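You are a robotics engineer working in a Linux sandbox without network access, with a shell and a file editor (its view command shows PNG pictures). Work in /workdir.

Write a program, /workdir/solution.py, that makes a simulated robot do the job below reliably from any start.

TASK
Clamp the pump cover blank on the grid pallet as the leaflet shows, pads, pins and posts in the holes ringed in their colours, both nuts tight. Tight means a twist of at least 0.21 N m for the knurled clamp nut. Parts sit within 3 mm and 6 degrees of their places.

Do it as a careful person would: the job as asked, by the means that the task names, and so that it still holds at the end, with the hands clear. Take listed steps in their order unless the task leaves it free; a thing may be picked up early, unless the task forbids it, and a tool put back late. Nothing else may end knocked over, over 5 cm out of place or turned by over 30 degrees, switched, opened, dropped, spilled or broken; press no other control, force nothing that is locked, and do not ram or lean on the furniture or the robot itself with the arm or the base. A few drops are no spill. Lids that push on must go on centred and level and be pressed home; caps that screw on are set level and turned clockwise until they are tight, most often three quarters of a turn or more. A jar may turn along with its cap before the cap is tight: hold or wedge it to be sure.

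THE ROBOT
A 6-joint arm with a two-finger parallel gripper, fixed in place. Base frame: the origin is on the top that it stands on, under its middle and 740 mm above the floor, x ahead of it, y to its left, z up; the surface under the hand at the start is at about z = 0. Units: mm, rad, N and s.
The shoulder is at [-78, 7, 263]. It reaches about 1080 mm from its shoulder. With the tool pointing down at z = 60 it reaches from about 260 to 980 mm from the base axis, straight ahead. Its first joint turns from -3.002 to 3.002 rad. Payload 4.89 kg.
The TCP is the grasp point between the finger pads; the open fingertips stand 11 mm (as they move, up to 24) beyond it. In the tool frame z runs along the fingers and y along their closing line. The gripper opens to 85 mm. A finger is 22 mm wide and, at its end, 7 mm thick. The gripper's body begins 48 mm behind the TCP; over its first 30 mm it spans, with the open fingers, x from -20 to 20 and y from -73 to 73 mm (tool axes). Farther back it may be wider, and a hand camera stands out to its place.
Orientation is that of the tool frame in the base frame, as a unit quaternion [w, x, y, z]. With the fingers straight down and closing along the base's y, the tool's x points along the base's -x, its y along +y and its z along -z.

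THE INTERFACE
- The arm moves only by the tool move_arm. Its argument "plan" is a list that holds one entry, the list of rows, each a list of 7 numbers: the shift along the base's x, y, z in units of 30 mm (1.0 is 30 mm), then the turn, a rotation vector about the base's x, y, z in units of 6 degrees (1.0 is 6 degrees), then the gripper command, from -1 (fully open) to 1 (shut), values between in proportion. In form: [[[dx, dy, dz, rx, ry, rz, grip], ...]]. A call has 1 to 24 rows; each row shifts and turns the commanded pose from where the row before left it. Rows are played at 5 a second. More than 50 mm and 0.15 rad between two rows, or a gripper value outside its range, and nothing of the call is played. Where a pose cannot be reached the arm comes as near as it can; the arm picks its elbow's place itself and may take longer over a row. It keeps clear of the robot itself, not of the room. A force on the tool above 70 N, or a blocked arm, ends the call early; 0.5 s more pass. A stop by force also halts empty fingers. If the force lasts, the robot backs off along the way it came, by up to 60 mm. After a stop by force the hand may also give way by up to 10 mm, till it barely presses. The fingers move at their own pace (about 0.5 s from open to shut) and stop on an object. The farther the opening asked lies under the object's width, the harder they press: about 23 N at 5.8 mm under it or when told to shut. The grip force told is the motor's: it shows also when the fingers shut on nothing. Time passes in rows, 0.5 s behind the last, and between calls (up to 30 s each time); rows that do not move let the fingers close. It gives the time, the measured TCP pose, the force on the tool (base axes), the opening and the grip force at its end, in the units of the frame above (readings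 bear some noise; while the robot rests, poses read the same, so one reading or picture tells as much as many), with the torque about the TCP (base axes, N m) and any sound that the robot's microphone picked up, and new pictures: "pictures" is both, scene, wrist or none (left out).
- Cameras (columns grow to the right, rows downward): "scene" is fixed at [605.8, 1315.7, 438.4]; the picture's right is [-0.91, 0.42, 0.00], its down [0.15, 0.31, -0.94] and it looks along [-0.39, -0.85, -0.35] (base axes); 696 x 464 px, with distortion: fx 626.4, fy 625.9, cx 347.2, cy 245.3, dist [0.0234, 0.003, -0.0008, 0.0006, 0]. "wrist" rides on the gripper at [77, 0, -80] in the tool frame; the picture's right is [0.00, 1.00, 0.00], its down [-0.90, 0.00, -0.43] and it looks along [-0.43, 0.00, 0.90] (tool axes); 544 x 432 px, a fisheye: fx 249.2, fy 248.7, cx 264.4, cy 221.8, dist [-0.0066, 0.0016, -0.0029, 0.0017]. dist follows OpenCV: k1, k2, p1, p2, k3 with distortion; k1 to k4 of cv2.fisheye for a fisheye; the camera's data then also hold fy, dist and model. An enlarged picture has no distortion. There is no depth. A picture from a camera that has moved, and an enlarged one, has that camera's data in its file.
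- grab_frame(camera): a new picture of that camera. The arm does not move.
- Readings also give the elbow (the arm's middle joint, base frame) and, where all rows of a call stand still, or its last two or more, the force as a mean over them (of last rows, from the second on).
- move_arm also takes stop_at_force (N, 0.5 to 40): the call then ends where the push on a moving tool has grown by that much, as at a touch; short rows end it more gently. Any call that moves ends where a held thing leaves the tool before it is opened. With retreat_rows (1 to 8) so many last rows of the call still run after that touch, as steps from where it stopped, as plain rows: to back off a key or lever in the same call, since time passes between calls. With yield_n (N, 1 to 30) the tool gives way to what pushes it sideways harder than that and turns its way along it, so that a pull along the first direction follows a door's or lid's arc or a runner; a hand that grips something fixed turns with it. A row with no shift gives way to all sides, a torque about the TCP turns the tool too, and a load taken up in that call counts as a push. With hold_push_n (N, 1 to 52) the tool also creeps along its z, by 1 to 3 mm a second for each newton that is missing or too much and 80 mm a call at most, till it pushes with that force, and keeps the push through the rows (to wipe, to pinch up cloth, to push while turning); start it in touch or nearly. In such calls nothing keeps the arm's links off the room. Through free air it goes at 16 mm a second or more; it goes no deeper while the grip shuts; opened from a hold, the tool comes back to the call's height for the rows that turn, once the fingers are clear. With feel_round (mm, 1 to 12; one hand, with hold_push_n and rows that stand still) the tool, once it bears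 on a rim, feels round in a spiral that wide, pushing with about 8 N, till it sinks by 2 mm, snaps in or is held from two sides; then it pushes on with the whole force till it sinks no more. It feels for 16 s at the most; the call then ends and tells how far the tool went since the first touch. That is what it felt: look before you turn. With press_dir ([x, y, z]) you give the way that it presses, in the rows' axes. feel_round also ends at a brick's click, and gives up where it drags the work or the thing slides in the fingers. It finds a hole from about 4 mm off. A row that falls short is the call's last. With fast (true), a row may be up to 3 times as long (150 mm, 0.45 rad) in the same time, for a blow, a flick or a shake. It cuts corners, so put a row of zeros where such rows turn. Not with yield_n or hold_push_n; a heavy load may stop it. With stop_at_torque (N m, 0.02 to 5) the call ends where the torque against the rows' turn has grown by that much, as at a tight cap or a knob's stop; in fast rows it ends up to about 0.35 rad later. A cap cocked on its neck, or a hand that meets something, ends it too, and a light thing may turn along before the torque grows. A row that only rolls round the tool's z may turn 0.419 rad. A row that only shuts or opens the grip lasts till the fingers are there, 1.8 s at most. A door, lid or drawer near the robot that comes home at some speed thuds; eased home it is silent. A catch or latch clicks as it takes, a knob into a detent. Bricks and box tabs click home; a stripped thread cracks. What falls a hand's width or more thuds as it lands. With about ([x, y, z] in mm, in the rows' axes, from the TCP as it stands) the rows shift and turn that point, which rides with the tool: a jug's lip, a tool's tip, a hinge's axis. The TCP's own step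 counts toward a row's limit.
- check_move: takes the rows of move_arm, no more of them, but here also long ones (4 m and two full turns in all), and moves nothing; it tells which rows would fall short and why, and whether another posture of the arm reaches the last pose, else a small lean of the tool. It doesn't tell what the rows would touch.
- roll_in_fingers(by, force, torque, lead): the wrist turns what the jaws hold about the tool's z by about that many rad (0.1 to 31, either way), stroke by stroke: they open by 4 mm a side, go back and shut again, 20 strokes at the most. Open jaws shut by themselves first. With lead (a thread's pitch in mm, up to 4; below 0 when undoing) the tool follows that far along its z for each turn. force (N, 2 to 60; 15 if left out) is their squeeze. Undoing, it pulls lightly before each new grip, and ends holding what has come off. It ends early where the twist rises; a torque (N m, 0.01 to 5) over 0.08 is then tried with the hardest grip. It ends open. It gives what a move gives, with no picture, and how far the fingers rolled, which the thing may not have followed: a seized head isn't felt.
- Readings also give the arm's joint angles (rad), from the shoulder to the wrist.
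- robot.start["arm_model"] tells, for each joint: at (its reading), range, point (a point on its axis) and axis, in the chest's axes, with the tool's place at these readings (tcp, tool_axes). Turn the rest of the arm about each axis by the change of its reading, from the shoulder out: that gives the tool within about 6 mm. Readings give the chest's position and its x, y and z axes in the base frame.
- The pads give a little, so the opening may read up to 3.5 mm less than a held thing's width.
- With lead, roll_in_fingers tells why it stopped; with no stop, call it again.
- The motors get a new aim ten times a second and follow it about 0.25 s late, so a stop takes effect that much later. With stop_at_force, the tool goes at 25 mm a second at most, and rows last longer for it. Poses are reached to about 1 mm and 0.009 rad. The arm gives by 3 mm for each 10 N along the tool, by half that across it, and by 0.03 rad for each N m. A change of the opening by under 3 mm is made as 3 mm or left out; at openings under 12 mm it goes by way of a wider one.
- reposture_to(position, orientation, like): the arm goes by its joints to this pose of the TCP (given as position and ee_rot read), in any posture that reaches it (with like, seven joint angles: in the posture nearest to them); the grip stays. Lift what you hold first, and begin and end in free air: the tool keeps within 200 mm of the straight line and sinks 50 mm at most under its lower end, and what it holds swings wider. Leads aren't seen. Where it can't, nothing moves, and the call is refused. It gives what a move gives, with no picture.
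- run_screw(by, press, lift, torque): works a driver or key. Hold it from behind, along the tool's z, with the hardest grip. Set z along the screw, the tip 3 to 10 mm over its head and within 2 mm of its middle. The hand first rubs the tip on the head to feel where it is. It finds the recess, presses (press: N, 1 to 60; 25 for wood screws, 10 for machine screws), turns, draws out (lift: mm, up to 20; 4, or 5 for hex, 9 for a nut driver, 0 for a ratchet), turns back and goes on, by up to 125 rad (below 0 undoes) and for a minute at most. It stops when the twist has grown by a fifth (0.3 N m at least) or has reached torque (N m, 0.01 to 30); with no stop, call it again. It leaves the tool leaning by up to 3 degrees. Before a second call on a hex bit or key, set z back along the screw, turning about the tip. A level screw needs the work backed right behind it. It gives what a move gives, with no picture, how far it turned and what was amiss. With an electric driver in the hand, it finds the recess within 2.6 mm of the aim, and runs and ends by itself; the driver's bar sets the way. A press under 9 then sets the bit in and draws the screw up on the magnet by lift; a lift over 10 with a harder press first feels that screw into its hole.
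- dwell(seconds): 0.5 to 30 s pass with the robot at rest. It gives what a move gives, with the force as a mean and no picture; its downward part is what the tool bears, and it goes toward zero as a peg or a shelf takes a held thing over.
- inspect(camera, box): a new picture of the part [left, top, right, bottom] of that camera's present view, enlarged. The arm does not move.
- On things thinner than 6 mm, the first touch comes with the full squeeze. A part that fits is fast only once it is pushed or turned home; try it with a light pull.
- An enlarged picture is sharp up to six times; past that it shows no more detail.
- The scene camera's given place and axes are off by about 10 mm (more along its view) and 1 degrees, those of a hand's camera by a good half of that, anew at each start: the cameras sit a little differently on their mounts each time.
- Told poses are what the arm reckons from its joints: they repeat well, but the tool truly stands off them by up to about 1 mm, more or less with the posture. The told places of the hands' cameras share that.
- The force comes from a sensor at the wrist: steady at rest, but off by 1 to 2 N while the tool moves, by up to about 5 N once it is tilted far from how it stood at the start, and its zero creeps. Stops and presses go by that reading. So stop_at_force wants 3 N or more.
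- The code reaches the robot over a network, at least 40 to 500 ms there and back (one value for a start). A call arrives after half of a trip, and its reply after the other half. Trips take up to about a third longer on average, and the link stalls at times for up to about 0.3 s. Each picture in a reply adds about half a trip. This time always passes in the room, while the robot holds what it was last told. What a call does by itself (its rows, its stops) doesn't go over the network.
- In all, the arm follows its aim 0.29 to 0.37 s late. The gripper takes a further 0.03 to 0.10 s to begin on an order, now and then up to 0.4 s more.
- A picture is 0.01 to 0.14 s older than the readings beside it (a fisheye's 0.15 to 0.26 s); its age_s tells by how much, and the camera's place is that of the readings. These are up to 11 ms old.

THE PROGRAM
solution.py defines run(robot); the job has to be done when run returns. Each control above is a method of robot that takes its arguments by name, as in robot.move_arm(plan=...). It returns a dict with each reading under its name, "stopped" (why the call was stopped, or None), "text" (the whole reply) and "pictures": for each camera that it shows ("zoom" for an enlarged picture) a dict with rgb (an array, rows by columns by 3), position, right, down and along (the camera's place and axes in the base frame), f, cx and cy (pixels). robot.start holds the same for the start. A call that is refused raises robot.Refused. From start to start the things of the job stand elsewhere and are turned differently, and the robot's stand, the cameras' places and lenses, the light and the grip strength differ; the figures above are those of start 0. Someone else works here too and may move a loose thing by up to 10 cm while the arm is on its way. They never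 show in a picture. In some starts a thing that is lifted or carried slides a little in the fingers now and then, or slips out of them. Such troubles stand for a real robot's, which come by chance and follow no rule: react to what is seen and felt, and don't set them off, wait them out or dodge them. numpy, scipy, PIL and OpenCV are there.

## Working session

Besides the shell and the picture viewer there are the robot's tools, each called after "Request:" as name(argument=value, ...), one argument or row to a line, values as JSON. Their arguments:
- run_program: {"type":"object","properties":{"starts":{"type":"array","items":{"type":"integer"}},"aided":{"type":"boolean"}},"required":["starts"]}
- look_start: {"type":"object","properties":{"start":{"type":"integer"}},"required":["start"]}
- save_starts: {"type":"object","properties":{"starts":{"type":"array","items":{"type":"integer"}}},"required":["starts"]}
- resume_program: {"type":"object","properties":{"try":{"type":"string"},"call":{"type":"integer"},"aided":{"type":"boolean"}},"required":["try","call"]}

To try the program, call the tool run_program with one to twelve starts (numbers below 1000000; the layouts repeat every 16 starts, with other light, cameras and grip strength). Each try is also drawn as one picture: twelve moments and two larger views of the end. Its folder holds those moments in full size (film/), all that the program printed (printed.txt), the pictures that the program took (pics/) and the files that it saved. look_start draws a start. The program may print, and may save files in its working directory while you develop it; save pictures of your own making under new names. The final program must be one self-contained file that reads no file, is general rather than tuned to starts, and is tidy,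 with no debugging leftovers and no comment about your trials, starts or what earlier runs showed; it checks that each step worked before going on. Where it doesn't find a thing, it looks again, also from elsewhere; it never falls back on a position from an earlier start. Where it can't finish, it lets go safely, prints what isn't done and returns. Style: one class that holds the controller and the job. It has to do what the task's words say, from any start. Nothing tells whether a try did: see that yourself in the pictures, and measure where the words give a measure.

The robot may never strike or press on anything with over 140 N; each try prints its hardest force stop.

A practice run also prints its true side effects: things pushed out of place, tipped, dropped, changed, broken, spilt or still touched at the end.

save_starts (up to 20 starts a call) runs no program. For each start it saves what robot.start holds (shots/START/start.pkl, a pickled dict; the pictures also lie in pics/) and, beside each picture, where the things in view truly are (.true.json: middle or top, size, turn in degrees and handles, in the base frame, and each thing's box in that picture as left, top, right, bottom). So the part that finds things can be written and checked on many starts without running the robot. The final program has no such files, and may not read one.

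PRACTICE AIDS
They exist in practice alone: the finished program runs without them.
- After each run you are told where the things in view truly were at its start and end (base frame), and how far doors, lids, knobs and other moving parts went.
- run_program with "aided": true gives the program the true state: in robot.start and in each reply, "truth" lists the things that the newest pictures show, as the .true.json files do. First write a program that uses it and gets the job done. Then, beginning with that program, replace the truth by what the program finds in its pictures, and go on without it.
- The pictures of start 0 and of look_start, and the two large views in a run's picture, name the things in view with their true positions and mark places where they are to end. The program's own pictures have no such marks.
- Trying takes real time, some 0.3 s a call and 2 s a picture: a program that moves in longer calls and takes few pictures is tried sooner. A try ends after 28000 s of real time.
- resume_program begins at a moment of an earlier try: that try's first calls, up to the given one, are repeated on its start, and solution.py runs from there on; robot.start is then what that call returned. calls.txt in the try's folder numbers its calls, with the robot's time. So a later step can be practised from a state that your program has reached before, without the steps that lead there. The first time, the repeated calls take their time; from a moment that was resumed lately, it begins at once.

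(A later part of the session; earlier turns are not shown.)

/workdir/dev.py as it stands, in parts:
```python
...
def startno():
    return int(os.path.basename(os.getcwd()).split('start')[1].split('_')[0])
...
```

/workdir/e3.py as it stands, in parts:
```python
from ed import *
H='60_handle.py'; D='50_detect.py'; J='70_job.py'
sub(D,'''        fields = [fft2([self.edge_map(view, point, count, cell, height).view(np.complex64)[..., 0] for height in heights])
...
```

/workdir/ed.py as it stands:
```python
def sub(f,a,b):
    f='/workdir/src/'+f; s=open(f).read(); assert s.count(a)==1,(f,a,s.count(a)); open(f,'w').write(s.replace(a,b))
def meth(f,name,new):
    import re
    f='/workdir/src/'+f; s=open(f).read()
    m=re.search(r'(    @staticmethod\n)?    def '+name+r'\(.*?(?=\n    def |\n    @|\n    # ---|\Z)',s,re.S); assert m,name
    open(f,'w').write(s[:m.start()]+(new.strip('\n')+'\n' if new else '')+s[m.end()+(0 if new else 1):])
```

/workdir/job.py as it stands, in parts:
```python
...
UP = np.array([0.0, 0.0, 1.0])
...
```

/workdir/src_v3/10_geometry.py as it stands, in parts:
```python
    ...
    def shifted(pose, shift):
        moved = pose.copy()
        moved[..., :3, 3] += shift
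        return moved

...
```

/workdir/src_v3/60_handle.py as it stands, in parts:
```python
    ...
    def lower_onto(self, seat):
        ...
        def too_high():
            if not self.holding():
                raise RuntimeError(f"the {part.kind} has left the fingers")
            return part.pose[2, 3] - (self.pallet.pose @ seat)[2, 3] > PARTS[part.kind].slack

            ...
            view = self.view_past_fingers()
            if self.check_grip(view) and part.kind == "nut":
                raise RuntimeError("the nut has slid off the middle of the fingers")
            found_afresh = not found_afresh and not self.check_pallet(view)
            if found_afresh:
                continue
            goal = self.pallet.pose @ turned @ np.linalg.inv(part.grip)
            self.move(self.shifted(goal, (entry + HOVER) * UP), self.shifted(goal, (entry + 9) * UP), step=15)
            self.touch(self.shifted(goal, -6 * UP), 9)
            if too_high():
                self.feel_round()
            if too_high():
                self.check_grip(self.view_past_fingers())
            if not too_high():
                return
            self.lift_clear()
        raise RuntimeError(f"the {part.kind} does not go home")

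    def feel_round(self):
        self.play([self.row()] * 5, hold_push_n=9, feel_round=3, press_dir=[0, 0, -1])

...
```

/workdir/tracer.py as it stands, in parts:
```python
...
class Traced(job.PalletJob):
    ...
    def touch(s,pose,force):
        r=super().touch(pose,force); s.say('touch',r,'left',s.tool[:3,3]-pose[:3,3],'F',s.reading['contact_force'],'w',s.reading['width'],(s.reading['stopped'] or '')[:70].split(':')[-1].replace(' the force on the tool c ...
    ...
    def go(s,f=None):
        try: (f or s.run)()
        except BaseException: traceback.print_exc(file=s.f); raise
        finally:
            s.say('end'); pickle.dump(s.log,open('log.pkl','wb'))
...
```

Request:
run_program(
  starts=[1012,1015,1016,1017,1018],
  aided=true,
)

```text
start 1012: the program ran to its end; ended at 1172 s after 464 calls; force stops 0; side effects: none; picture: runs/030_start1012/film.png
truly, at the start (base frame, mm): rest pad middle [647.0, 240.0, 16.0], turned 159.0 degrees; rest pad middle [625.0, 156.0, 16.0], turned -54.0 degrees; rest pad middle [755.0, 503.0, 16.0], turned -127.0 degrees; locating pin middle [610.0, 528.0, 24.0], turned 174.0 degrees; locating pin middle [788.0, 292.0, 24.0], turned 168.0 degrees; heel post middle [673.0, 195.0, 26.0], turned 157.0 degrees; heel post middle [681.0, 265.0, 26.0], turned -160.0 degrees; pump cover blank middle [197.0, 128.0, 17.0], turned -115.0 degrees; clamp arm middle [326.0, -23.0, 8.0], turned 77.0 degrees; thick washer middle [370.0, 299.0, 5.0], turned -165.0 degrees; clamp arm middle [174.0, -141.0, 8.0], turned -127.0 degrees; thick washer middle [589.0, 123.0, 5.0], turned -178.0 degrees; knurled clamp nut middle [289.0, -169.0, 7.0], turned -89.0 degrees; knurled clamp nut middle [396.0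, -74.0, 7.0], turned 148.0 degrees; pallet leaflet middle [661.0, -41.0, 133.0], turned -141.0 degrees; grid pallet middle [440.0, 196.0, 42.0], turned -135.0 degrees
truly, at the end (base frame, mm): rest pad middle [417.0, 170.0, 22.0], turned -121.0 degrees; rest pad middle [491.0, 195.0, 22.0], turned -25.0 degrees; rest pad middle [441.0, 244.0, 22.0], turned -172.0 degrees; locating pin middle [392.0, 195.0, 30.0], turned -156.0 degrees; heel post middle [367.0, 120.0, 32.0], turned 172.0 degrees; heel post middle [516.0, 269.0, 32.0], turned -144.0 degrees; pump cover blank middle [442.0, 195.0, 55.0], turned -135.0 degrees; clamp arm middle [495.0, 248.0, 58.0], turned 45.0 degrees; thick washer middle [392.0, 146.0, 71.0], turned 165.0 degrees; clamp arm middle [388.0, 140.0, 58.0], turned -135.0 degrees; thick washer middle [491.0, 244.0, 71.0], turned -162.0 degrees; knurled clamp nut middle [392.0, 145.0, 83.0], turned -166.0 degrees; knurled clamp nut middle [491.0, 244.0, 83.0], turned 25.0 degrees; grid pallet middle [439.0, 197.0, 42.0], turned -135.0 degrees; pallet leaflet middle [661.0, -41.0, 133.0], turned -141.0 degrees; pin holder middle [644.0, 360.0, 9.0], turned -135.0 degrees
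Setback with the pad: a move ended early: stopped in row 9: the held thing left the tool; the commanded pose is now the measured one.
Setback with the washer: the washer does not show in its seat.
The blank is clamped and both nuts are tight.

start 1015: the program ran to its end; ended at 958 s after 359 calls; force stops 0; side effects: none; picture: runs/030_start1015/film.png
truly, at the start (base frame, mm): rest pad middle [737.0, -157.0, 16.0], turned -45.0 degrees; rest pad middle [600.0, -361.0, 16.0], turned -59.0 degrees; rest pad middle [693.0, -135.0, 16.0], turned -168.0 degrees; locating pin middle [486.0, -323.0, 24.0], turned 91.0 degrees; locating pin middle [587.0, -310.0, 24.0], turned 115.0 degrees; heel post middle [795.0, -163.0, 26.0], turned 149.0 degrees; heel post middle [645.0, -179.0, 26.0], turned 21.0 degrees; pump cover blank middle [210.0, -141.0, 17.0], turned 164.0 degrees; clamp arm middle [76.0, -262.0, 8.0], turned -65.0 degrees; thick washer middle [464.0, -365.0, 5.0], turned 173.0 degrees; clamp arm middle [146.0, -458.0, 8.0], turned 102.0 degrees; thick washer middle [307.0, -338.0, 5.0], turned 99.0 degrees; knurled clamp nut middle [256.0, -247.0, 7.0], turned 178.0 degrees; knurled clamp nut middle [195.0, -350.0, 7.0], turned -168.0 degrees; grid pallet middle [450.0, -222.0, 42.0], turned 180.0 degrees; pin holder middle [710.0, -250.0, 9.0], turned 180.0 degrees
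truly, at the end (base frame, mm): rest pad middle [415.0, -224.0, 22.0], turned -136.0 degrees; rest pad middle [485.0, -189.0, 22.0], turned 177.0 degrees; locating pin middle [415.0, -189.0, 30.0], turned 175.0 degrees; heel post middle [345.0, -224.0, 32.0], turned 119.0 degrees; heel post middle [555.0, -224.0, 32.0], turned 6.0 degrees; pump cover blank middle [450.0, -224.0, 55.0], turned 180.0 degrees; clamp arm middle [374.0, -224.0, 58.0], turned -179.0 degrees; thick washer middle [380.0, -224.0, 71.0], turned 172.0 degrees; clamp arm middle [526.0, -224.0, 58.0], turned 0.0 degrees; thick washer middle [520.0, -224.0, 71.0], turned 129.0 degrees; knurled clamp nut middle [520.0, -224.0, 83.0], turned 152.0 degrees; knurled clamp nut middle [380.0, -223.0, 83.0], turned 57.0 degrees; grid pallet middle [450.0, -221.0, 42.0], turned 180.0 degrees; pallet leaflet middle [443.0, -554.0, 133.0], turned -176.0 degrees; pin holder middle [710.0, -250.0, 9.0], turned 180.0 degrees
The blank is clamped and both nuts are tight.

start 1016: the program ran to its end; ended at 1130 s after 434 calls; force stops 0; side effects: none; picture: runs/030_start1016/film.png
truly, at the start (base frame, mm): rest pad middle [404.0, 337.0, 16.0], turned 3.0 degrees; rest pad middle [565.0, 332.0, 10.0], turned 45.0 degrees; rest pad middle [440.0, -11.0, 16.0], turned -107.0 degrees; locating pin middle [668.0, 175.0, 24.0], turned -119.0 degrees; locating pin middle [330.0, 259.0, 24.0], turned -118.0 degrees; heel post middle [615.0, 151.0, 26.0], turned 35.0 degrees; heel post middle [549.0, 8.0, 26.0], turned -109.0 degrees; pump cover blank middle [247.0, -44.0, 17.0], turned -150.0 degrees; clamp arm middle [415.0, -80.0, 8.0], turned -49.0 degrees; thick washer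 middle [380.0, -129.0, 5.0], turned -94.0 degrees; clamp arm middle [196.0, -173.0, 8.0], turned -14.0 degrees; thick washer middle [334.0, -245.0, 5.0], turned -45.0 degrees; knurled clamp nut middle [279.0, 178.0, 7.0], turned 49.0 degrees; knurled clamp nut middle [327.0, -185.0, 7.0], turned -157.0 degrees; grid pallet middle [440.0, 126.0, 42.0], turned -135.0 degrees; pallet leaflet middle [646.0, -80.0, 133.0], turned -135.0 degrees
truly, at the end (base frame, mm): rest pad middle [441.0, 174.0, 22.0], turned -27.0 degrees; rest pad middle [416.0, 100.0, 22.0], turned -118.0 degrees; locating pin middle [391.0, 125.0, 30.0], turned -74.0 degrees; heel post middle [515.0, 199.0, 32.0], turned 64.0 degrees; heel post middle [367.0, 51.0, 32.0], turned -78.0 degrees; pump cover blank middle [440.0, 125.0, 55.0], turned -135.0 degrees; clamp arm middle [495.0, 178.0, 58.0], turned 45.0 degrees; thick washer middle [392.0, 75.0, 71.0], turned -59.0 degrees; clamp arm middle [388.0, 71.0, 58.0], turned -135.0 degrees; thick washer middle [490.0, 174.0, 71.0], turned 21.0 degrees; knurled clamp nut middle [391.0, 75.0, 83.0], turned -139.0 degrees; knurled clamp nut middle [491.0, 174.0, 83.0], turned 94.0 degrees; grid pallet middle [439.0, 127.0, 42.0], turned -135.0 degrees; pallet leaflet middle [646.0, -80.0, 133.0], turned -135.0 degrees; pin holder middle [650.0, 307.0, 9.0], turned -133.0 degrees
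Setback with the arm: a move ended early: stopped in row 9: the held thing left the tool; the commanded pose is now the measured one.
Setback with the washer: the fingers did not get the washer.
Setback with the washer: a move ended early: stopped in row 19: the held thing left the tool; the commanded pose is now the measured one.
The blank is clamped and both nuts are tight.

start 1017: the program ran to its end; ended at 1208 s after 407 calls; force stops 0; side effects: none; picture: runs/030_start1017/film.png
truly, at the start (base frame, mm): rest pad middle [786.0, 248.0, 16.0], turned -4.0 degrees; rest pad middle [579.0, 64.0, 16.0], turned 155.0 degrees; rest pad middle [481.0, 28.0, 16.0], turned 20.0 degrees; locating pin middle [528.0, 74.0, 24.0], turned 63.0 degrees; locating pin middle [651.0, 89.0, 24.0], turned 114.0 degrees; heel post middle [403.0, 293.0, 26.0], turned 84.0 degrees; heel post middle [707.0, 316.0, 26.0], turned 168.0 degrees; pump cover blank middle [251.0, -115.0, 17.0], turned -137.0 degrees; clamp arm middle [374.0, -267.0, 8.0], turned -169.0 degrees; thick washer middle [366.0, -125.0, 5.0], turned -167.0 degrees; clamp arm middle [171.0, -240.0, 8.0], turned -45.0 degrees; thick washer middle [559.0, -2.0, 5.0], turned 119.0 degrees; knurled clamp nut middle [238.0, -239.0, 7.0], turned -31.0 degrees; knurled clamp nut middle [389.0, -82.0, 7.0], turned 140.0 degrees; pin holder middle [608.0, 254.0, 9.0], turned -135.0 degrees
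truly, at the end (base frame, mm): rest pad middle [381.0, 65.0, 22.0], turned -179.0 degrees; rest pad middle [406.0, 139.0, 22.0], turned 170.0 degrees; rest pad middle [455.0, 89.0, 22.0], turned -10.0 degrees; locating pin middle [356.0, 89.0, 30.0], turned -169.0 degrees; heel post middle [480.0, 163.0, 32.0], turned 83.0 degrees; heel post middle [331.0, 15.0, 32.0], turned 153.0 degrees; pump cover blank middle [406.0, 89.0, 55.0], turned -135.0 degrees; clamp arm middle [460.0, 143.0, 58.0], turned 45.0 degrees; thick washer middle [356.0, 40.0, 71.0], turned -136.0 degrees; clamp arm middle [352.0, 36.0, 58.0], turned -135.0 degrees; thick washer middle [455.0, 139.0, 71.0], turned 135.0 degrees; knurled clamp nut middle [356.0, 40.0, 83.0], turned -143.0 degrees; knurled clamp nut middle [455.0, 139.0, 83.0], turned 111.0 degrees; grid pallet middle [403.0, 91.0, 42.0], turned -135.0 degrees; pallet leaflet middle [624.0, -133.0, 133.0], turned -135.0 degrees; pin holder middle [608.0, 254.0, 9.0], turned -135.0 degrees
Setback with the pad: a move ended early: stopped in row 9: the held thing left the tool; the commanded pose is now the measured one.
The blank is clamped and both nuts are tight.

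start 1018: the program ran to its end; ended at 1118 s after 405 calls; force stops 0; side effects: none; picture: runs/030_start1018/film.png
truly, at the start (base frame, mm): rest pad middle [856.0, -55.0, 16.0], turned 108.0 degrees; rest pad middle [553.0, -305.0, 16.0], turned -97.0 degrees; rest pad middle [594.0, -331.0, 16.0], turned -20.0 degrees; locating pin middle [610.0, -274.0, 24.0], turned 93.0 degrees; locating pin middle [635.0, -310.0, 24.0], turned -105.0 degrees; heel post middle [771.0, -13.0, 26.0], turned 133.0 degrees; heel post middle [542.0, -259.0, 26.0], turned 113.0 degrees; pump cover blank middle [279.0, -96.0, 17.0], turned 167.0 degrees; clamp arm middle [168.0, -70.0, 8.0], turned -98.0 degrees; thick washer middle [424.0, -290.0, 5.0], turned -68.0 degrees; clamp arm middle [201.0, -427.0, 8.0], turned -131.0 degrees; thick washer middle [483.0, -62.0, 5.0], turned 92.0 degrees; knurled clamp nut middle [478.0, -286.0, 7.0], turned 133.0 degrees; knurled clamp nut middle [265.0, -232.0, 7.0], turned 171.0 degrees; grid pallet middle [500.0, -172.0, 42.0], turned 180.0 degrees; pin holder middle [760.0, -200.0, 9.0], turned 180.0 degrees
truly, at the end (base frame, mm): rest pad middle [465.0, -175.0, 22.0], turned 18.0 degrees; rest pad middle [535.0, -140.0, 22.0], turned 25.0 degrees; locating pin middle [465.0, -140.0, 30.0], turned -45.0 degrees; heel post middle [395.0, -175.0, 32.0], turned 119.0 degrees; heel post middle [605.0, -175.0, 32.0], turned 129.0 degrees; pump cover blank middle [500.0, -175.0, 55.0], turned -180.0 degrees; clamp arm middle [424.0, -174.0, 58.0], turned 179.0 degrees; thick washer middle [570.0, -175.0, 71.0], turned -52.0 degrees; clamp arm middle [576.0, -175.0, 58.0], turned 1.0 degrees; thick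 washer middle [430.0, -174.0, 71.0], turned 72.0 degrees; knurled clamp nut middle [570.0, -175.0, 83.0], turned 3.0 degrees; knurled clamp nut middle [430.0, -175.0, 83.0], turned 33.0 degrees; grid pallet middle [500.0, -172.0, 42.0], turned 180.0 degrees; pallet leaflet middle [467.0, -465.0, 133.0], turned 180.0 degrees; pin holder middle [760.0, -200.0, 9.0], turned 180.0 degrees
Setback with the washer: a move ended early: stopped in row 7: the held thing left the tool; the commanded pose is now the measured one.
Setback with the washer: a move ended early: stopped in row 2: the held thing left the tool; the commanded pose is now the measured one.
Setback with the washer: a move ended early: stopped in row 8: the held thing left the tool; the commanded pose is now the measured one.
The blank is clamped and both nuts are tight.
```

```bash
cd /workdir; grep -B8 -A14 'does not show' runs/030_start1012/trace.txt | cut -c1-190; echo; grep -B5 -A12 'did not get' runs/030_start1016/trace.txt | cut -c1-190; echo;  grep -h 'shut w' runs/030*/trace.txt | awk '{print $(NF-11), $0}' | sed 's/.*shut w//' | awk '{printf "%s ", $1} END{print ""}'
```

```text
[ 328    653s  610r] mount washer 
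[ 333    662s  615r]   again washer pic63 tilt 0 err [ 0.23  0.06 -0.14] tilt 0
[ 335    667s  617r]   touch False left [0. 0. 0.] F [0.4, 1.1, 0.0] w 34.4 
[ 336    669s  618r]   shut w 22.0 lean 0.0 at [589.07 122.49  27.12] griplean 0.0
[ 340    674s  623r]   grip [0. 0. 0.] [0. 0. 0.] err [ 0.28  0.28 -0.21] tilt 1
[ 340    674s  623r]   fit pallet pic64 m=0.87 moved [ 0.44  0.25 -0.  ] [-0.   -0.   -0.02] err [0.04 0.57 0.46] tilt 0
[ 342    679s  627r]   touch True left [ 0.04 -0.14  6.21] F [-0.3, 1.5, 0.9] w 22.0 
[ 346    683s  631r]   fit washer pic65 m=0.52 moved [-0.05  0.2   0.09] [ 0.01 -0.02 -0.  ] err [-0.38  0.13  0.15] tilt 0
[ 346    683s  631r]   !! mount RuntimeError('the washer does not show in its seat')
[ 346    683s  631r] recover washer 
[ 346    683s  631r]   examine_seat washer  
[ 349    686s  634r]     fit pallet pic66 m=0.85 moved [-0.02 -0.07  0.  ] [-0.   -0.   -0.01] err [0.02 0.51 0.46] tilt 0
[ 349    686s  634r]     examine washer  
[ 358    696s  648r]       add washer [492.05 244.31  71.41] tilt 0 m0.67 pic69 err [0.05 0.31 0.41] tilt 0
[ 358    696s  648r]   find_again 
[ 358    696s  648r]     search    
[ 358    696s  648r]     search    
[ 358    696s  648r]     search    
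[ 358    696s  648r] mount washer 
[ 363    710s  655r]   again washer pic70 tilt 0 err [ 0.23  0.03 -0.17] tilt 0
[ 365    715s  658r]   touch False left [0. 0. 0.] F [0.3, 1.2, -0.2] w 34.0 
[ 366    717s  659r]   shut w 21.3 lean 0.0 at [369.67 298.78  26.4 ] griplean 0.0
[ 370    722s  664r]   grip [0. 0. 0.] [0. 0. 0.] err [0.86 0.04 0.17] tilt 0

[ 283    574s  549r]   fit arm pic57 m=0.91 moved [ 0.02 -0.46 -0.  ] [-0.01  0.01 -0.01] err [ 0.81  0.11 -0.01] tilt 0
[ 283    574s  549r] mount washer 
[ 288    582s  555r]   again washer pic58 tilt 0 err [ 0.64  0.26 -0.06] tilt 0
[ 290    587s  558r]   touch False left [0. 0. 0.] F [-0.1, -0.3, 0.1] w 34.3 
[ 291    589s  559r]   shut w 0.0 lean 0.0 at [ 380.32 -129.58   27.49] griplean 0.0
[ 291    589s  559r]   !! pick RuntimeError('the fingers did not get the washer')
[ 291    589s  559r] recover washer 
[ 292    591s  560r]   find_again 
[ 292    591s  560r]     search    
[ 295    595s  565r]       add washer [327.13 -46.04   4.85] tilt 0 m0.00 pic59 err [ 0.13  0.96 -0.15] tilt 0
[ 295    595s  567r]     search    
[ 295    595s  567r]     search    
[ 295    595s  567r] mount washer 
[ 300    608s  574r]   again washer pic60 tilt 0 err [-0.01 -0.25 -0.1 ] tilt 0
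[ 302    614s  577r]   touch False left [0. 0. 0.] F [-0.2, -0.6, 0.4] w 33.9 
[ 303    616s  578r]   shut w 21.3 lean 0.0 at [ 333.41 -246.45   26.9 ] griplean 0.0
[ 306    621s  584r]   TEXT [461.36 -19.98  52.6 ] 0.0 ['stopped in row 19: the held thing left the tool; the commanded pose is now the measured one']
[ 306    621s  584r]   !! RuntimeError('a move ended early: stopped in row 19: the held thing left the tool; the commanded pose is now the measured one')

19.9 19.9 19.6 19.6 19.9 16.0 16.0 38.8 18.1 17.7 22.0 22.0 22.0 22.0 21.3 30.0 30.0 30.0 19.8 19.8 19.5 15.7 15.7 38.4 17.9 17.9 22.1 22.1 22.1 21.8 29.1 29.1 19.9 19.9 19.9 16.1 15.7 39.9 17.5 17.8 22.0 22.0 22.0 0.0 21.3 22.0 22.0 30.1 29.0 29.0 19.8 20.1 19.8 20.1 16.0 16.0 39.9 17.5 17.5 22.0 22.0 22.0 22.0 21.3 30.0 29.3 20.0 20.0 20.0 15.6 16.0 38.4 17.6 18.0 22.0 80.0 21.6 21.6 22.0 21.6 22.0 30.0 29.6 
```

```bash
cd /workdir && python - <<'E'
L=[l.split() for l in open('runs/029_start1017/calls.txt')]
L=[(int(l[0]),float(l[1]),l[3]) for l in L if l and l[0].isdigit()]
out=[];cur=[]
for (n,t,k),(_,t0,_) in zip(L[1:],L):
    if n<90: continue
    if k=='inspect':
        if cur and not any(c[2]=='check_move' for c in cur): print(cur[0][0],[round(c[1],1) for c in cur])
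        cur=[]
    else: cur.append((n,t-t0,k))
E
grep -h 'feel \[' runs/030*/trace.txt runs/025*/trace.txt | wc -l; grep -h 'feel \[' runs/030*/trace.txt | cut -c1-140
```

```text
98 [2.1, 2.8, 2.2, 1.8, 1.5]
117 [1.9, 2.7, 2.1, 1.8, 1.5]
135 [2.0, 2.9, 2.1, 1.7, 1.6]
154 [2.1, 2.8, 2.2, 1.7, 1.6]
172 [4.0, 3.2, 2.3, 1.8, 1.5]
190 [2.0, 2.9, 2.1, 1.8, 1.5]
209 [1.9, 2.2, 7.0, 2.0, 1.8, 1.6]
229 [2.0, 4.3, 2.2, 1.7, 1.5]
264 [2.0, 4.4, 2.2, 1.7, 1.6]
282 [2.0, 3.2, 2.2, 1.7, 1.6]
300 [2.8, 3.3, 2.0, 1.8, 1.6]
318 [2.0, 2.0, 1.9, 3.0, 1.5, 63.1, 68.8, 2.2, 1.7, 1.5]
342 [2.0, 2.3, 1.9, 3.0, 1.5, 62.1, 62.4, 22.7, 2.1, 1.8, 1.6]
359 [1.9, 4.1, 12.6, 2.1]
369 [1.8, 4.0, 13.9, 2.2]
12
[ 248    492s  468r]   feel [ -0.5   -1.01 -32.71] 
[ 136    309s  338r]   feel [-0.   -1.3  -9.49] stopped in row 5: it sank and bears again, or is held from two sides; the commanded pose is 
[ 144    372s  350r]   feel [ -0.39  -1.39 -12.42] stopped in row 5: it sank and bears again, or is held from two sides; the commanded pose 
[ 182    452s  408r]   feel [-1.09  0.8  -9.94] stopped in row 5: it sank and bears again, or is held from two sides; the commanded pose is 
[ 206    431s  394r]   feel [-0.91 -0.31 -9.73] stopped in row 5: it sank and bears again, or is held from two sides; the commanded pose is 
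```

```bash
cd /workdir && cat > solution.py <<'E'
def run(robot):
    print(robot.start['text'][:900])
E
```

```text
(no output)
```

Request:
resume_program(
  try="029_start1017",
  call=211,
)

```text
start 1017: the program ran to its end; ended at 486 s after 0 calls; force stops 1, the hardest at 70 N; side effects: gp pallet is still touched; gp heel1 is still touched; picture: runs/031_start1017/film.png
truly, at the start (base frame, mm): rest pad middle [786.0, 248.0, 16.0], turned -4.0 degrees; rest pad middle [579.0, 64.0, 16.0], turned 155.0 degrees; rest pad middle [481.0, 28.0, 16.0], turned 20.0 degrees; locating pin middle [528.0, 74.0, 24.0], turned 63.0 degrees; locating pin middle [651.0, 89.0, 24.0], turned 114.0 degrees; heel post middle [403.0, 293.0, 26.0], turned 84.0 degrees; heel post middle [707.0, 316.0, 26.0], turned 168.0 degrees; pump cover blank middle [251.0, -115.0, 17.0], turned -137.0 degrees; clamp arm middle [374.0, -267.0, 8.0], turned -169.0 degrees; thick washer middle [366.0, -125.0, 5.0], turned -167.0 degrees; clamp arm middle [171.0, -240.0, 8.0], turned -45.0 degrees; thick washer middle [559.0, -2.0, 5.0], turned 119.0 degrees; knurled clamp nut middle [238.0, -239.0, 7.0], turned -31.0 degrees; knurled clamp nut middle [389.0, -82.0, 7.0], turned 140.0 degrees; pin holder middle [608.0, 254.0, 9.0], turned -135.0 degrees
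truly, at the end (base frame, mm): rest pad middle [407.0, 138.0, 22.0], turned 170.0 degrees; rest pad middle [456.0, 88.0, 22.0], turned -10.0 degrees; locating pin middle [357.0, 88.0, 30.0], turned 39.0 degrees; heel post middle [481.0, 163.0, 32.0], turned 129.0 degrees; heel post middle [332.0, 14.0, 33.0], turned 153.0 degrees; pump cover blank middle [406.0, 89.0, 55.0], turned -135.0 degrees; clamp arm middle [374.0, -267.0, 8.0], turned -169.0 degrees; thick washer middle [366.0, -125.0, 5.0], turned -167.0 degrees; clamp arm middle [171.0, -240.0, 8.0], turned -45.0 degrees; thick washer middle [559.0, -2.0, 5.0], turned 119.0 degrees; knurled clamp nut middle [389.0, -82.0, 7.0], turned 140.0 degrees; grid pallet middle [404.0, 90.0, 42.0], turned -135.0 degrees; pallet leaflet middle [624.0, -133.0, 133.0], turned -135.0 degrees; pin holder middle [608.0, 254.0, 9.0], turned -135.0 degrees
time: 485.4
position: [335.6, 16.2, 43.9]
ee_rot: [-0.056, -0.259, 0.964, -0.014]
contact_force: [-0.8, -0.7, -0.3]
mean force: [-0.31, 0.31, 5.59]
moment: [0.06, -0.1, -0.01]
width: 17.5
grasp_force: 31.6
joint angles: [-0.363, 0.229, 0.0, 2.724, 2.88, 1.658, -0.885]
elbow: [152.9, -27.9, 677.0]
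joints allow a turn about the tool's z of: [3.84, -2.094]
the tool went since the first touch: [0.5, 0.5, -9.5]
chest position: [-0.1, 0.2, 263.0]
chest axes: [[1.0, 0.0, 0.0001], [0.0, 1.0, 0.0], [-0.0001, 0.0, 1.0]]
stops so far: 1, the hardest at 70 N
stopped in row 5: the force on the tool passed its limit at 70 N (the readings are from after the stop); the commanded pose is now the measured one
```

```bash
cd /workdir && python - <<'E'
from ed import *
sub('60_handle.py','''            self.touch(self.shifted(goal, -6 * UP), 9)
            if too_high():
                self.feel_round()
''','''            self.touch(self.shifted(goal, -6 * UP), 9)
            if too_high():  # go on from where the chamfer has led it
                self.touch(self.shifted(self.tool, (goal[2, 3] - self.tool[2, 3] - 6) * UP), 9)
            if too_high():
                self.feel_round()
''')
E
./build.sh; cat > solution.py <<'E'
import sys
sys.path.insert(0,'/workdir')
import tracer, numpy as np
def run(robot):
    t=tracer.Traced(robot); t.rng=np.random.default_rng(tracer.startno())
    t.drops=dict(pad=2,pin=3,blank=1,post=2,arm=1,washer=1,nut=1); t.throw=0.25
    t.go()
E
```

```text
1688 job.py
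```

Request:
run_program(
  starts=[32,33,35,36,41,43,45,47],
  aided=true,
)

```text
start 32: the program ran to its end; ended at 2066 s after 847 calls; force stops 1, the hardest at 70 N; side effects: none; picture: runs/032_start32/film.png
truly, at the start (base frame, mm): rest pad middle [329.0, 452.0, 16.0], turned 111.0 degrees; rest pad middle [86.0, 407.0, 16.0], turned 93.0 degrees; rest pad middle [-10.0, 408.0, 16.0], turned -173.0 degrees; locating pin middle [355.0, 253.0, 24.0], turned -84.0 degrees; locating pin middle [264.0, 331.0, 24.0], turned 139.0 degrees; heel post middle [84.0, 492.0, 26.0], turned 0.0 degrees; heel post middle [285.0, 395.0, 26.0], turned 129.0 degrees; pump cover blank middle [276.0, 673.0, 17.0], turned 93.0 degrees; clamp arm middle [205.0, 822.0, 8.0], turned 170.0 degrees; thick washer middle [103.0, 641.0, 5.0], turned 89.0 degrees; clamp arm middle [-71.0, 734.0, 8.0], turned 157.0 degrees; thick washer middle [147.0, 741.0, 5.0], turned 32.0 degrees; knurled clamp nut middle [46.0, 732.0, 7.0], turned -123.0 degrees; knurled clamp nut middle [49.0, 572.0, 7.0], turned 159.0 degrees; pin holder middle [149.0, 190.0, 9.0], turned 90.0 degrees; grid pallet middle [177.0, 450.0, 42.0], turned 90.0 degrees
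truly, at the end (base frame, mm): rest pad middle [173.0, 485.0, 22.0], turned -140.0 degrees; rest pad middle [208.0, 415.0, 22.0], turned 72.0 degrees; locating pin middle [208.0, 485.0, 30.0], turned 18.0 degrees; heel post middle [173.0, 555.0, 32.0], turned 25.0 degrees; heel post middle [173.0, 345.0, 32.0], turned 84.0 degrees; pump cover blank middle [173.0, 449.0, 55.0], turned 90.0 degrees; clamp arm middle [173.0, 374.0, 58.0], turned -90.0 degrees; thick washer middle [173.0, 381.0, 71.0], turned 75.0 degrees; clamp arm middle [173.0, 526.0, 58.0], turned 90.0 degrees; thick washer middle [173.0, 519.0, 71.0], turned 17.0 degrees; knurled clamp nut middle [173.0, 380.0, 83.0], turned 35.0 degrees; knurled clamp nut middle [173.0, 520.0, 83.0], turned -132.0 degrees; grid pallet middle [176.0, 450.0, 42.0], turned 90.0 degrees; pallet leaflet middle [-157.0, 469.0, 133.0], turned 94.0 degrees; pin holder middle [149.0, 190.0, 9.0], turned 90.0 degrees
Cannot look at [ 13. 210.]: no free way leads there.
Setback with the pad: a move ended early: out of reach.
Setback with the pad: a move ended early: out of reach.
Setback with the pad: a move ended early: stopped in row 7: the held thing left the tool; the commanded pose is now the measured one.
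Setback with the pad: a move ended early: stopped in row 13: the held thing left the tool; the commanded pose is now the measured one.
Setback with the pad: the pad lies otherwise than it seemed.
Setback with the pad: the pad has left the fingers.
Setback with the pin: a move ended early: out of reach.
Setback with the pin: a move ended early: out of reach.
Setback with the blank: a move ended early: out of reach.
Setback with the post: a move ended early: out of reach.
Setback with the post: a move ended early: out of reach.
Setback with the post: a move ended early: stopped in row 24: the force on the tool passed its limit at 70 N (the readings are from after the stop); the commanded pose is now the measured one.
Setback with the arm: a move ended early: out of reach.
Setback with the washer: a move ended early: out of reach.
Setback with the nut: a move ended early: out of reach.
Setback with the nut: the nut lies otherwise than it seemed.
Setback with the nut: a move ended early: stopped in row 5: the held thing left the tool; the commanded pose is now the measured one.
The blank is clamped and both nuts are tight.

start 33: the program ran to its end; ended at 1773 s after 745 calls; force stops 0; side effects: none; picture: runs/032_start33/film.png
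truly, at the start (base frame, mm): rest pad middle [517.0, -271.0, 16.0], turned -83.0 degrees; rest pad middle [569.0, -23.0, 16.0], turned -171.0 degrees; rest pad middle [719.0, -331.0, 16.0], turned 64.0 degrees; locating pin middle [652.0, -276.0, 24.0], turned 10.0 degrees; locating pin middle [610.0, -282.0, 24.0], turned 120.0 degrees; heel post middle [612.0, -72.0, 26.0], turned -6.0 degrees; heel post middle [479.0, -20.0, 26.0], turned 4.0 degrees; pump cover blank middle [197.0, -204.0, 17.0], turned -177.0 degrees; clamp arm middle [139.0, -421.0, 8.0], turned 179.0 degrees; thick washer middle [252.0, -338.0, 5.0], turned -65.0 degrees; clamp arm middle [74.0, -269.0, 8.0], turned 2.0 degrees; thick washer middle [274.0, -280.0, 5.0], turned -162.0 degrees; knurled clamp nut middle [441.0, -323.0, 7.0], turned -91.0 degrees; knurled clamp nut middle [347.0, -25.0, 7.0], turned 178.0 degrees; grid pallet middle [450.0, -172.0, 42.0], turned 180.0 degrees; pallet leaflet middle [481.0, -496.0, 133.0], turned 177.0 degrees
truly, at the end (base frame, mm): rest pad middle [485.0, -140.0, 22.0], turned 23.0 degrees; rest pad middle [415.0, -175.0, 22.0], turned -78.0 degrees; locating pin middle [414.0, -140.0, 30.0], turned 60.0 degrees; heel post middle [555.0, -175.0, 32.0], turned -5.0 degrees; heel post middle [345.0, -175.0, 32.0], turned -164.0 degrees; pump cover blank middle [448.0, -175.0, 55.0], turned 180.0 degrees; clamp arm middle [526.0, -175.0, 58.0], turned 0.0 degrees; thick washer middle [380.0, -175.0, 71.0], turned -34.0 degrees; clamp arm middle [374.0, -175.0, 58.0], turned -180.0 degrees; thick washer middle [520.0, -174.0, 71.0], turned -146.0 degrees; knurled clamp nut middle [380.0, -175.0, 83.0], turned -1.0 degrees; knurled clamp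 nut middle [520.0, -175.0, 83.0], turned 5.0 degrees; grid pallet middle [450.0, -172.0, 42.0], turned 180.0 degrees; pallet leaflet middle [481.0, -496.0, 133.0], turned 177.0 degrees; pin holder middle [710.0, -200.0, 9.0], turned 180.0 degrees
Setback with the pad: a move ended early: out of reach.
Setback with the pad: a move ended early: out of reach.
Setback with the pin: a move ended early: out of reach.
Setback with the pin: a move ended early: out of reach.
Setback with the blank: a move ended early: out of reach.
Setback with the post: a move ended early: out of reach.
Setback with the post: a move ended early: out of reach.
Setback with the arm: a move ended early: out of reach.
Setback with the washer: a move ended early: out of reach.
Setback with the nut: a move ended early: out of reach.
The blank is clamped and both nuts are tight.

start 35: the program ran to its end; ended at 1977 s after 698 calls; force stops 0; side effects: none; picture: runs/032_start35/film.png
truly, at the start (base frame, mm): rest pad middle [720.0, -79.0, 16.0], turned 41.0 degrees; rest pad middle [608.0, -340.0, 16.0], turned 40.0 degrees; rest pad middle [766.0, -128.0, 16.0], turned 3.0 degrees; locating pin middle [562.0, -320.0, 24.0], turned 89.0 degrees; locating pin middle [828.0, -148.0, 24.0], turned -34.0 degrees; heel post middle [907.0, -245.0, 26.0], turned -44.0 degrees; heel post middle [658.0, -354.0, 26.0], turned -173.0 degrees; pump cover blank middle [235.0, -236.0, 17.0], turned -155.0 degrees; clamp arm middle [168.0, -485.0, 8.0], turned -129.0 degrees; thick washer middle [522.0, -359.0, 5.0], turned -141.0 degrees; clamp arm middle [108.0, -244.0, 8.0], turned -54.0 degrees; thick washer middle [431.0, -126.0, 5.0], turned 103.0 degrees; knurled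 clamp nut middle [329.0, -255.0, 7.0], turned -98.0 degrees; knurled clamp nut middle [377.0, -91.0, 7.0], turned -16.0 degrees; grid pallet middle [500.0, -222.0, 42.0], turned 180.0 degrees
truly, at the end (base frame, mm): rest pad middle [535.0, -189.0, 22.0], turned 41.0 degrees; rest pad middle [535.0, -259.0, 22.0], turned -133.0 degrees; rest pad middle [465.0, -224.0, 22.0], turned -88.0 degrees; locating pin middle [466.0, -190.0, 30.0], turned 110.0 degrees; heel post middle [605.0, -224.0, 32.0], turned -59.0 degrees; heel post middle [395.0, -224.0, 32.0], turned 157.0 degrees; pump cover blank middle [501.0, -225.0, 55.0], turned -180.0 degrees; clamp arm middle [576.0, -225.0, 58.0], turned 0.0 degrees; thick washer middle [430.0, -224.0, 71.0], turned -141.0 degrees; clamp arm middle [424.0, -224.0, 58.0], turned -180.0 degrees; thick washer middle [569.0, -224.0, 71.0], turned 104.0 degrees; knurled clamp nut middle [570.0, -224.0, 83.0], turned 122.0 degrees; knurled clamp nut middle [430.0, -224.0, 83.0], turned 156.0 degrees; grid pallet middle [500.0, -221.0, 42.0], turned -180.0 degrees; pallet leaflet middle [502.0, -529.0, 133.0], turned -173.0 degrees; pin holder middle [760.0, -250.0, 9.0], turned 180.0 degrees
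Setback with the pad: a move ended early: out of reach.
Setback with the pad: a move ended early: out of reach.
Setback with the pin: a move ended early: out of reach.
Setback with the pin: a move ended early: out of reach.
Setback with the pin: a move ended early: out of reach.
Setback with the blank: a move ended early: out of reach.
Setback with the post: a move ended early: out of reach.
Setback with the post: a move ended early: out of reach.
Setback with the post: the post had to be dragged clear.
Setback with the arm: a move ended early: out of reach.
Setback with the washer: a move ended early: out of reach.
Setback with the nut: a move ended early: out of reach.
The blank is clamped and both nuts are tight.

start 36: the program ran to its end; ended at 2092 s after 807 calls; force stops 0; side effects: none; picture: runs/032_start36/film.png
truly, at the start (base frame, mm): rest pad middle [647.0, 240.0, 16.0], turned 159.0 degrees; rest pad middle [625.0, 156.0, 16.0], turned -54.0 degrees; rest pad middle [755.0, 504.0, 16.0], turned -127.0 degrees; locating pin middle [610.0, 528.0, 24.0], turned 174.0 degrees; locating pin middle [788.0, 292.0, 24.0], turned 168.0 degrees; heel post middle [673.0, 196.0, 26.0], turned 157.0 degrees; heel post middle [681.0, 265.0, 26.0], turned -160.0 degrees; pump cover blank middle [197.0, 128.0, 17.0], turned -115.0 degrees; clamp arm middle [326.0, -23.0, 8.0], turned 77.0 degrees; thick washer middle [370.0, 299.0, 5.0], turned -165.0 degrees; clamp arm middle [174.0, -140.0, 8.0], turned -127.0 degrees; thick washer middle [589.0, 123.0, 5.0], turned -178.0 degrees; knurled clamp nut middle [289.0, -169.0, 7.0], turned -89.0 degrees; knurled clamp nut middle [396.0, -74.0, 7.0], turned 148.0 degrees; grid pallet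 middle [440.0, 197.0, 42.0], turned -135.0 degrees; pallet leaflet middle [661.0, -41.0, 133.0], turned -141.0 degrees
truly, at the end (base frame, mm): rest pad middle [417.0, 170.0, 22.0], turned -142.0 degrees; rest pad middle [491.0, 195.0, 22.0], turned -55.0 degrees; rest pad middle [441.0, 245.0, 22.0], turned -172.0 degrees; locating pin middle [392.0, 195.0, 30.0], turned -131.0 degrees; heel post middle [367.0, 121.0, 32.0], turned -29.0 degrees; heel post middle [515.0, 269.0, 32.0], turned -168.0 degrees; pump cover blank middle [441.0, 195.0, 55.0], turned -135.0 degrees; clamp arm middle [495.0, 248.0, 58.0], turned 45.0 degrees; thick washer middle [392.0, 145.0, 71.0], turned 165.0 degrees; clamp arm middle [388.0, 142.0, 58.0], turned -135.0 degrees; thick washer middle [490.0, 245.0, 71.0], turned -156.0 degrees; knurled clamp nut middle [491.0, 245.0, 83.0], turned 161.0 degrees; knurled clamp nut middle [392.0, 146.0, 83.0], turned 171.0 degrees; grid pallet middle [439.0, 197.0, 42.0], turned -135.0 degrees; pallet leaflet middle [661.0, -41.0, 133.0], turned -141.0 degrees; pin holder middle [643.0, 361.0, 9.0], turned -135.0 degrees
Setback with the pad: a move ended early: out of reach.
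Setback with the pad: a move ended early: out of reach.
Setback with the pin: a move ended early: out of reach.
Setback with the pin: a move ended early: out of reach.
Setback with the pin: a move ended early: out of reach.
Setback with the blank: a move ended early: out of reach.
Setback with the post: a move ended early: out of reach.
Setback with the post: a move ended early: out of reach.
Setback with the arm: a move ended early: out of reach.
Setback with the arm: the fingers met something on the way to the arm.
Setback with the washer: a move ended early: out of reach.
Setback with the nut: a move ended early: out of reach.
Setback with the nut: the fingers met something on the way to the nut.
Setback with the nut: the nut lies otherwise than it seemed.
The blank is clamped and both nuts are tight.

start 41: the program ran to its end; ended at 1972 s after 724 calls; force stops 0; side effects: none; picture: runs/032_start41/film.png
truly, at the start (base frame, mm): rest pad middle [786.0, 248.0, 16.0], turned -4.0 degrees; rest pad middle [579.0, 64.0, 16.0], turned 155.0 degrees; rest pad middle [481.0, 28.0, 16.0], turned 20.0 degrees; locating pin middle [528.0, 74.0, 24.0], turned 63.0 degrees; locating pin middle [651.0, 89.0, 24.0], turned 114.0 degrees; heel post middle [403.0, 293.0, 26.0], turned 84.0 degrees; heel post middle [707.0, 316.0, 26.0], turned 168.0 degrees; pump cover blank middle [251.0, -115.0, 17.0], turned -137.0 degrees; clamp arm middle [374.0, -267.0, 8.0], turned -169.0 degrees; thick washer middle [366.0, -125.0, 5.0], turned -167.0 degrees; clamp arm middle [171.0, -240.0, 8.0], turned -45.0 degrees; thick washer middle [559.0, -2.0, 5.0], turned 119.0 degrees; knurled clamp nut middle [238.0, -239.0, 7.0], turned -31.0 degrees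; knurled clamp nut middle [389.0, -82.0, 7.0], turned 140.0 degrees; pin holder middle [608.0, 254.0, 9.0], turned -135.0 degrees; grid pallet middle [404.0, 90.0, 42.0], turned -135.0 degrees
truly, at the end (base frame, mm): rest pad middle [406.0, 138.0, 22.0], turned 26.0 degrees; rest pad middle [381.0, 64.0, 22.0], turned -139.0 degrees; locating pin middle [356.0, 89.0, 30.0], turned 18.0 degrees; heel post middle [480.0, 163.0, 32.0], turned 173.0 degrees; heel post middle [332.0, 15.0, 32.0], turned -163.0 degrees; pump cover blank middle [405.0, 88.0, 55.0], turned -136.0 degrees; clamp arm middle [460.0, 143.0, 58.0], turned 45.0 degrees; thick washer middle [357.0, 39.0, 71.0], turned -134.0 degrees; clamp arm middle [353.0, 35.0, 58.0], turned -135.0 degrees; thick washer middle [455.0, 138.0, 71.0], turned 131.0 degrees; knurled clamp nut middle [356.0, 39.0, 83.0], turned -141.0 degrees; knurled clamp nut middle [456.0, 138.0, 83.0], turned -33.0 degrees; grid pallet middle [404.0, 91.0, 42.0], turned -135.0 degrees; pallet leaflet middle [625.0, -133.0, 133.0], turned -135.0 degrees; pin holder middle [608.0, 254.0, 9.0], turned -135.0 degrees
Setback with the pad: a move ended early: out of reach.
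Setback with the pad: a move ended early: out of reach.
Setback with the pad: the pad had to be dragged clear.
Setback with the pin: a move ended early: out of reach.
Setback with the pin: a move ended early: out of reach.
Setback with the pin: a move ended early: out of reach.
Setback with the blank: a move ended early: out of reach.
Setback with the post: a move ended early: out of reach.
Setback with the post: a move ended early: out of reach.
Setback with the arm: a move ended early: out of reach.
Setback with the washer: a move ended early: out of reach.
Setback with the nut: a move ended early: out of reach.
The blank is clamped and both nuts are tight.

start 43: the program ran to its end; ended at 1855 s after 747 calls; force stops 0; side effects: none; picture: runs/032_start43/film.png
truly, at the start (base frame, mm): rest pad middle [886.0, -241.0, 16.0], turned -86.0 degrees; rest pad middle [578.0, 13.0, 16.0], turned 143.0 degrees; rest pad middle [729.0, -397.0, 16.0], turned -179.0 degrees; locating pin middle [781.0, -333.0, 24.0], turned 139.0 degrees; locating pin middle [636.0, -265.0, 24.0], turned -86.0 degrees; heel post middle [691.0, -37.0, 26.0], turned -142.0 degrees; heel post middle [286.0, -226.0, 26.0], turned 175.0 degrees; pump cover blank middle [232.0, -124.0, 17.0], turned -139.0 degrees; clamp arm middle [212.0, -280.0, 8.0], turned 88.0 degrees; thick washer middle [589.0, -292.0, 5.0], turned -131.0 degrees; clamp arm middle [81.0, -263.0, 8.0], turned -87.0 degrees; thick washer middle [449.0, -281.0, 5.0], turned 26.0 degrees; knurled clamp nut middle [198.0, -422.0, 7.0], turned 15.0 degrees; knurled clamp nut middle [133.0, -269.0, 7.0], turned -79.0 degrees; grid pallet middle [500.0, -172.0, 42.0], turned 180.0 degrees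; pin holder middle [760.0, -200.0, 9.0], turned 180.0 degrees
truly, at the end (base frame, mm): rest pad middle [536.0, -141.0, 22.0], turned -179.0 degrees; locating pin middle [467.0, -141.0, 30.0], turned -111.0 degrees; locating pin middle [501.0, -211.0, 30.0], turned -172.0 degrees; heel post middle [606.0, -176.0, 32.0], turned -177.0 degrees; heel post middle [396.0, -175.0, 32.0], turned 156.0 degrees; pump cover blank middle [502.0, -176.0, 55.0], turned 179.0 degrees; clamp arm middle [577.0, -176.0, 58.0], turned 0.0 degrees; thick washer middle [589.0, -292.0, 5.0], turned -131.0 degrees; clamp arm middle [95.0, -173.0, 8.0], turned -88.0 degrees; thick washer middle [449.0, -281.0, 5.0], turned 26.0 degrees; knurled clamp nut middle [198.0, -422.0, 7.0], turned 15.0 degrees; knurled clamp nut middle [133.0, -269.0, 7.0], turned -79.0 degrees
Setback with the pad: a move ended early: out of reach.
Setback with the pad: a move ended early: out of reach.
Setback with the pin: a move ended early: out of reach.
Setback with the pin: a move ended early: out of reach.
Setback with the pin: a move ended early: out of reach.
Setback with the blank: a move ended early: out of reach.
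Setback with the post: a move ended early: out of reach.
Setback with the post: a move ended early: out of reach.
Setback with the arm: a move ended early: out of reach.
Setback with the arm: the fingers did not get the arm.
Cannot look at [  61. -133.]: no free way leads there.
Setback with the arm: no free way leads there.
Cannot look at [  61. -133.]: no free way leads there.
Setback with the arm: no free way leads there.
Cannot look at [  61. -133.]: no free way leads there.
Setback with the arm: no free way leads there.
Cannot look at [  61. -133.]: no free way leads there.
Setback with the arm: no free way leads there.
Cannot look at [  61. -133.]: no free way leads there.
Setback with the arm: no free way leads there.
Cannot look at [  61. -133.]: no free way leads there.
Cannot look at [  21. -133.]: no free way leads there.
Setback with the arm: no free way leads there.
Setback with the arm: no free way leads there.
Setback with the arm: no free way leads there.
Setback with the arm: no free way leads there.
Setback with the arm: no free way leads there.
Setback with the arm: no free way leads there.
Stopped: the arm could not be mounted. Not done: arm, washer, washer, nut, nut, the last tightening of the nuts.

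start 45: the program ran to its end; ended at 2238 s after 900 calls; force stops 0; side effects: none; picture: runs/032_start45/film.png
truly, at the start (base frame, mm): rest pad middle [584.0, -69.0, 16.0], turned 12.0 degrees; rest pad middle [832.0, -269.0, 16.0], turned 61.0 degrees; rest pad middle [661.0, -352.0, 16.0], turned 147.0 degrees; locating pin middle [454.0, -126.0, 24.0], turned 132.0 degrees; locating pin middle [403.0, -387.0, 24.0], turned -69.0 degrees; heel post middle [576.0, -359.0, 26.0], turned 113.0 degrees; heel post middle [754.0, -334.0, 26.0], turned -29.0 degrees; pump cover blank middle [196.0, -178.0, 17.0], turned -147.0 degrees; clamp arm middle [83.0, -263.0, 8.0], turned -124.0 degrees; thick washer middle [373.0, -338.0, 5.0], turned 7.0 degrees; clamp arm middle [-52.0, -277.0, 8.0], turned -177.0 degrees; thick washer middle [220.0, -427.0, 5.0], turned 177.0 degrees; knurled clamp nut middle [492.0, -390.0, 7.0], turned -31.0 degrees; knurled clamp nut middle [203.0, -293.0, 7.0], turned -21.0 degrees; pallet leaflet middle [467.0, -528.0, 133.0], turned -179.0 degrees; grid pallet middle [400.0, -222.0, 42.0], turned 180.0 degrees
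truly, at the end (base frame, mm): rest pad middle [435.0, -189.0, 22.0], turned 72.0 degrees; rest pad middle [365.0, -224.0, 22.0], turned 8.0 degrees; locating pin middle [364.0, -189.0, 30.0], turned -177.0 degrees; heel post middle [295.0, -224.0, 32.0], turned -17.0 degrees; heel post middle [505.0, -224.0, 32.0], turned -34.0 degrees; pump cover blank middle [399.0, -224.0, 55.0], turned -180.0 degrees; clamp arm middle [324.0, -224.0, 58.0], turned 180.0 degrees; thick washer middle [470.0, -224.0, 71.0], turned 21.0 degrees; clamp arm middle [475.0, -224.0, 58.0], turned 0.0 degrees; thick washer middle [330.0, -224.0, 71.0], turned -153.0 degrees; knurled clamp nut middle [330.0, -224.0, 83.0], turned -131.0 degrees; knurled clamp nut middle [470.0, -224.0, 83.0], turned -20.0 degrees; grid pallet middle [400.0, -221.0, 42.0], turned -180.0 degrees; pallet leaflet middle [467.0, -528.0, 133.0], turned -179.0 degrees; pin holder middle [660.0, -250.0, 9.0], turned 180.0 degrees
Setback with the pad: a move ended early: out of reach.
Setback with the pad: a move ended early: out of reach.
Setback with the pad: the pad is no longer where it was.
Setback with the pin: a move ended early: out of reach.
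Setback with the pin: a move ended early: out of reach.
Setback with the pin: a move ended early: out of reach.
Setback with the blank: a move ended early: out of reach.
Setback with the post: a move ended early: out of reach.
Setback with the post: a move ended early: out of reach.
Setback with the arm: a move ended early: out of reach.
Setback with the washer: the fingers did not get the washer.
Setback with the washer: a move ended early: out of reach.
Setback with the nut: a move ended early: out of reach.
Setback with the nut: the nut had to be dragged clear.
The blank is clamped and both nuts are tight.

start 47: the program ran to its end; ended at 2073 s after 796 calls; force stops 0; side effects: none; picture: runs/032_start47/film.png
truly, at the start (base frame, mm): rest pad middle [569.0, 208.0, 16.0], turned -85.0 degrees; rest pad middle [503.0, 173.0, 16.0], turned 29.0 degrees; rest pad middle [358.0, 447.0, 16.0], turned -99.0 degrees; locating pin middle [484.0, 506.0, 24.0], turned 126.0 degrees; locating pin middle [438.0, 439.0, 24.0], turned 177.0 degrees; heel post middle [548.0, 605.0, 26.0], turned 131.0 degrees; heel post middle [411.0, 367.0, 26.0], turned -63.0 degrees; pump cover blank middle [194.0, 115.0, 17.0], turned -129.0 degrees; clamp arm middle [373.0, 25.0, 8.0], turned 89.0 degrees; thick washer middle [634.0, 243.0, 5.0], turned 81.0 degrees; clamp arm middle [282.0, -32.0, 8.0], turned 116.0 degrees; thick washer middle [442.0, 80.0, 5.0], turned 10.0 degrees; knurled clamp nut middle [264.0, -196.0, 7.0], turned -60.0 degrees; knurled clamp nut middle [257.0, 237.0, 7.0], turned 131.0 degrees; grid pallet middle [404.0, 232.0, 42.0], turned -135.0 degrees; pallet leaflet middle [612.0, -7.0, 133.0], turned -128.0 degrees
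truly, at the end (base frame, mm): rest pad middle [406.0, 280.0, 22.0], turned -33.0 degrees; rest pad middle [382.0, 205.0, 22.0], turned -1.0 degrees; rest pad middle [456.0, 230.0, 22.0], turned -110.0 degrees; locating pin middle [357.0, 230.0, 30.0], turned 172.0 degrees; heel post middle [480.0, 304.0, 32.0], turned -169.0 degrees; heel post middle [332.0, 156.0, 32.0], turned 100.0 degrees; pump cover blank middle [407.0, 230.0, 55.0], turned -135.0 degrees; clamp arm middle [460.0, 283.0, 58.0], turned 45.0 degrees; thick washer middle [456.0, 279.0, 71.0], turned 77.0 degrees; clamp arm middle [353.0, 177.0, 58.0], turned -135.0 degrees; thick washer middle [357.0, 181.0, 71.0], turned 27.0 degrees; knurled clamp nut middle [456.0, 280.0, 83.0], turned -140.0 degrees; knurled clamp nut middle [357.0, 181.0, 83.0], turned -17.0 degrees; grid pallet middle [404.0, 232.0, 42.0], turned -135.0 degrees; pallet leaflet middle [612.0, -7.0, 133.0], turned -128.0 degrees; pin holder middle [608.0, 396.0, 9.0], turned -135.0 degrees
Setback with the pad: a move ended early: out of reach.
Setback with the pad: a move ended early: out of reach.
Setback with the pin: a move ended early: out of reach.
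Setback with the pin: a move ended early: out of reach.
Setback with the pin: a move ended early: out of reach.
Setback with the blank: a move ended early: out of reach.
Setback with the post: a move ended early: out of reach.
Setback with the post: a move ended early: out of reach.
Setback with the arm: a move ended early: out of reach.
Setback with the washer: a move ended early: out of reach.
Setback with the nut: a move ended early: out of reach.
The blank is clamped and both nuts are tight.
```

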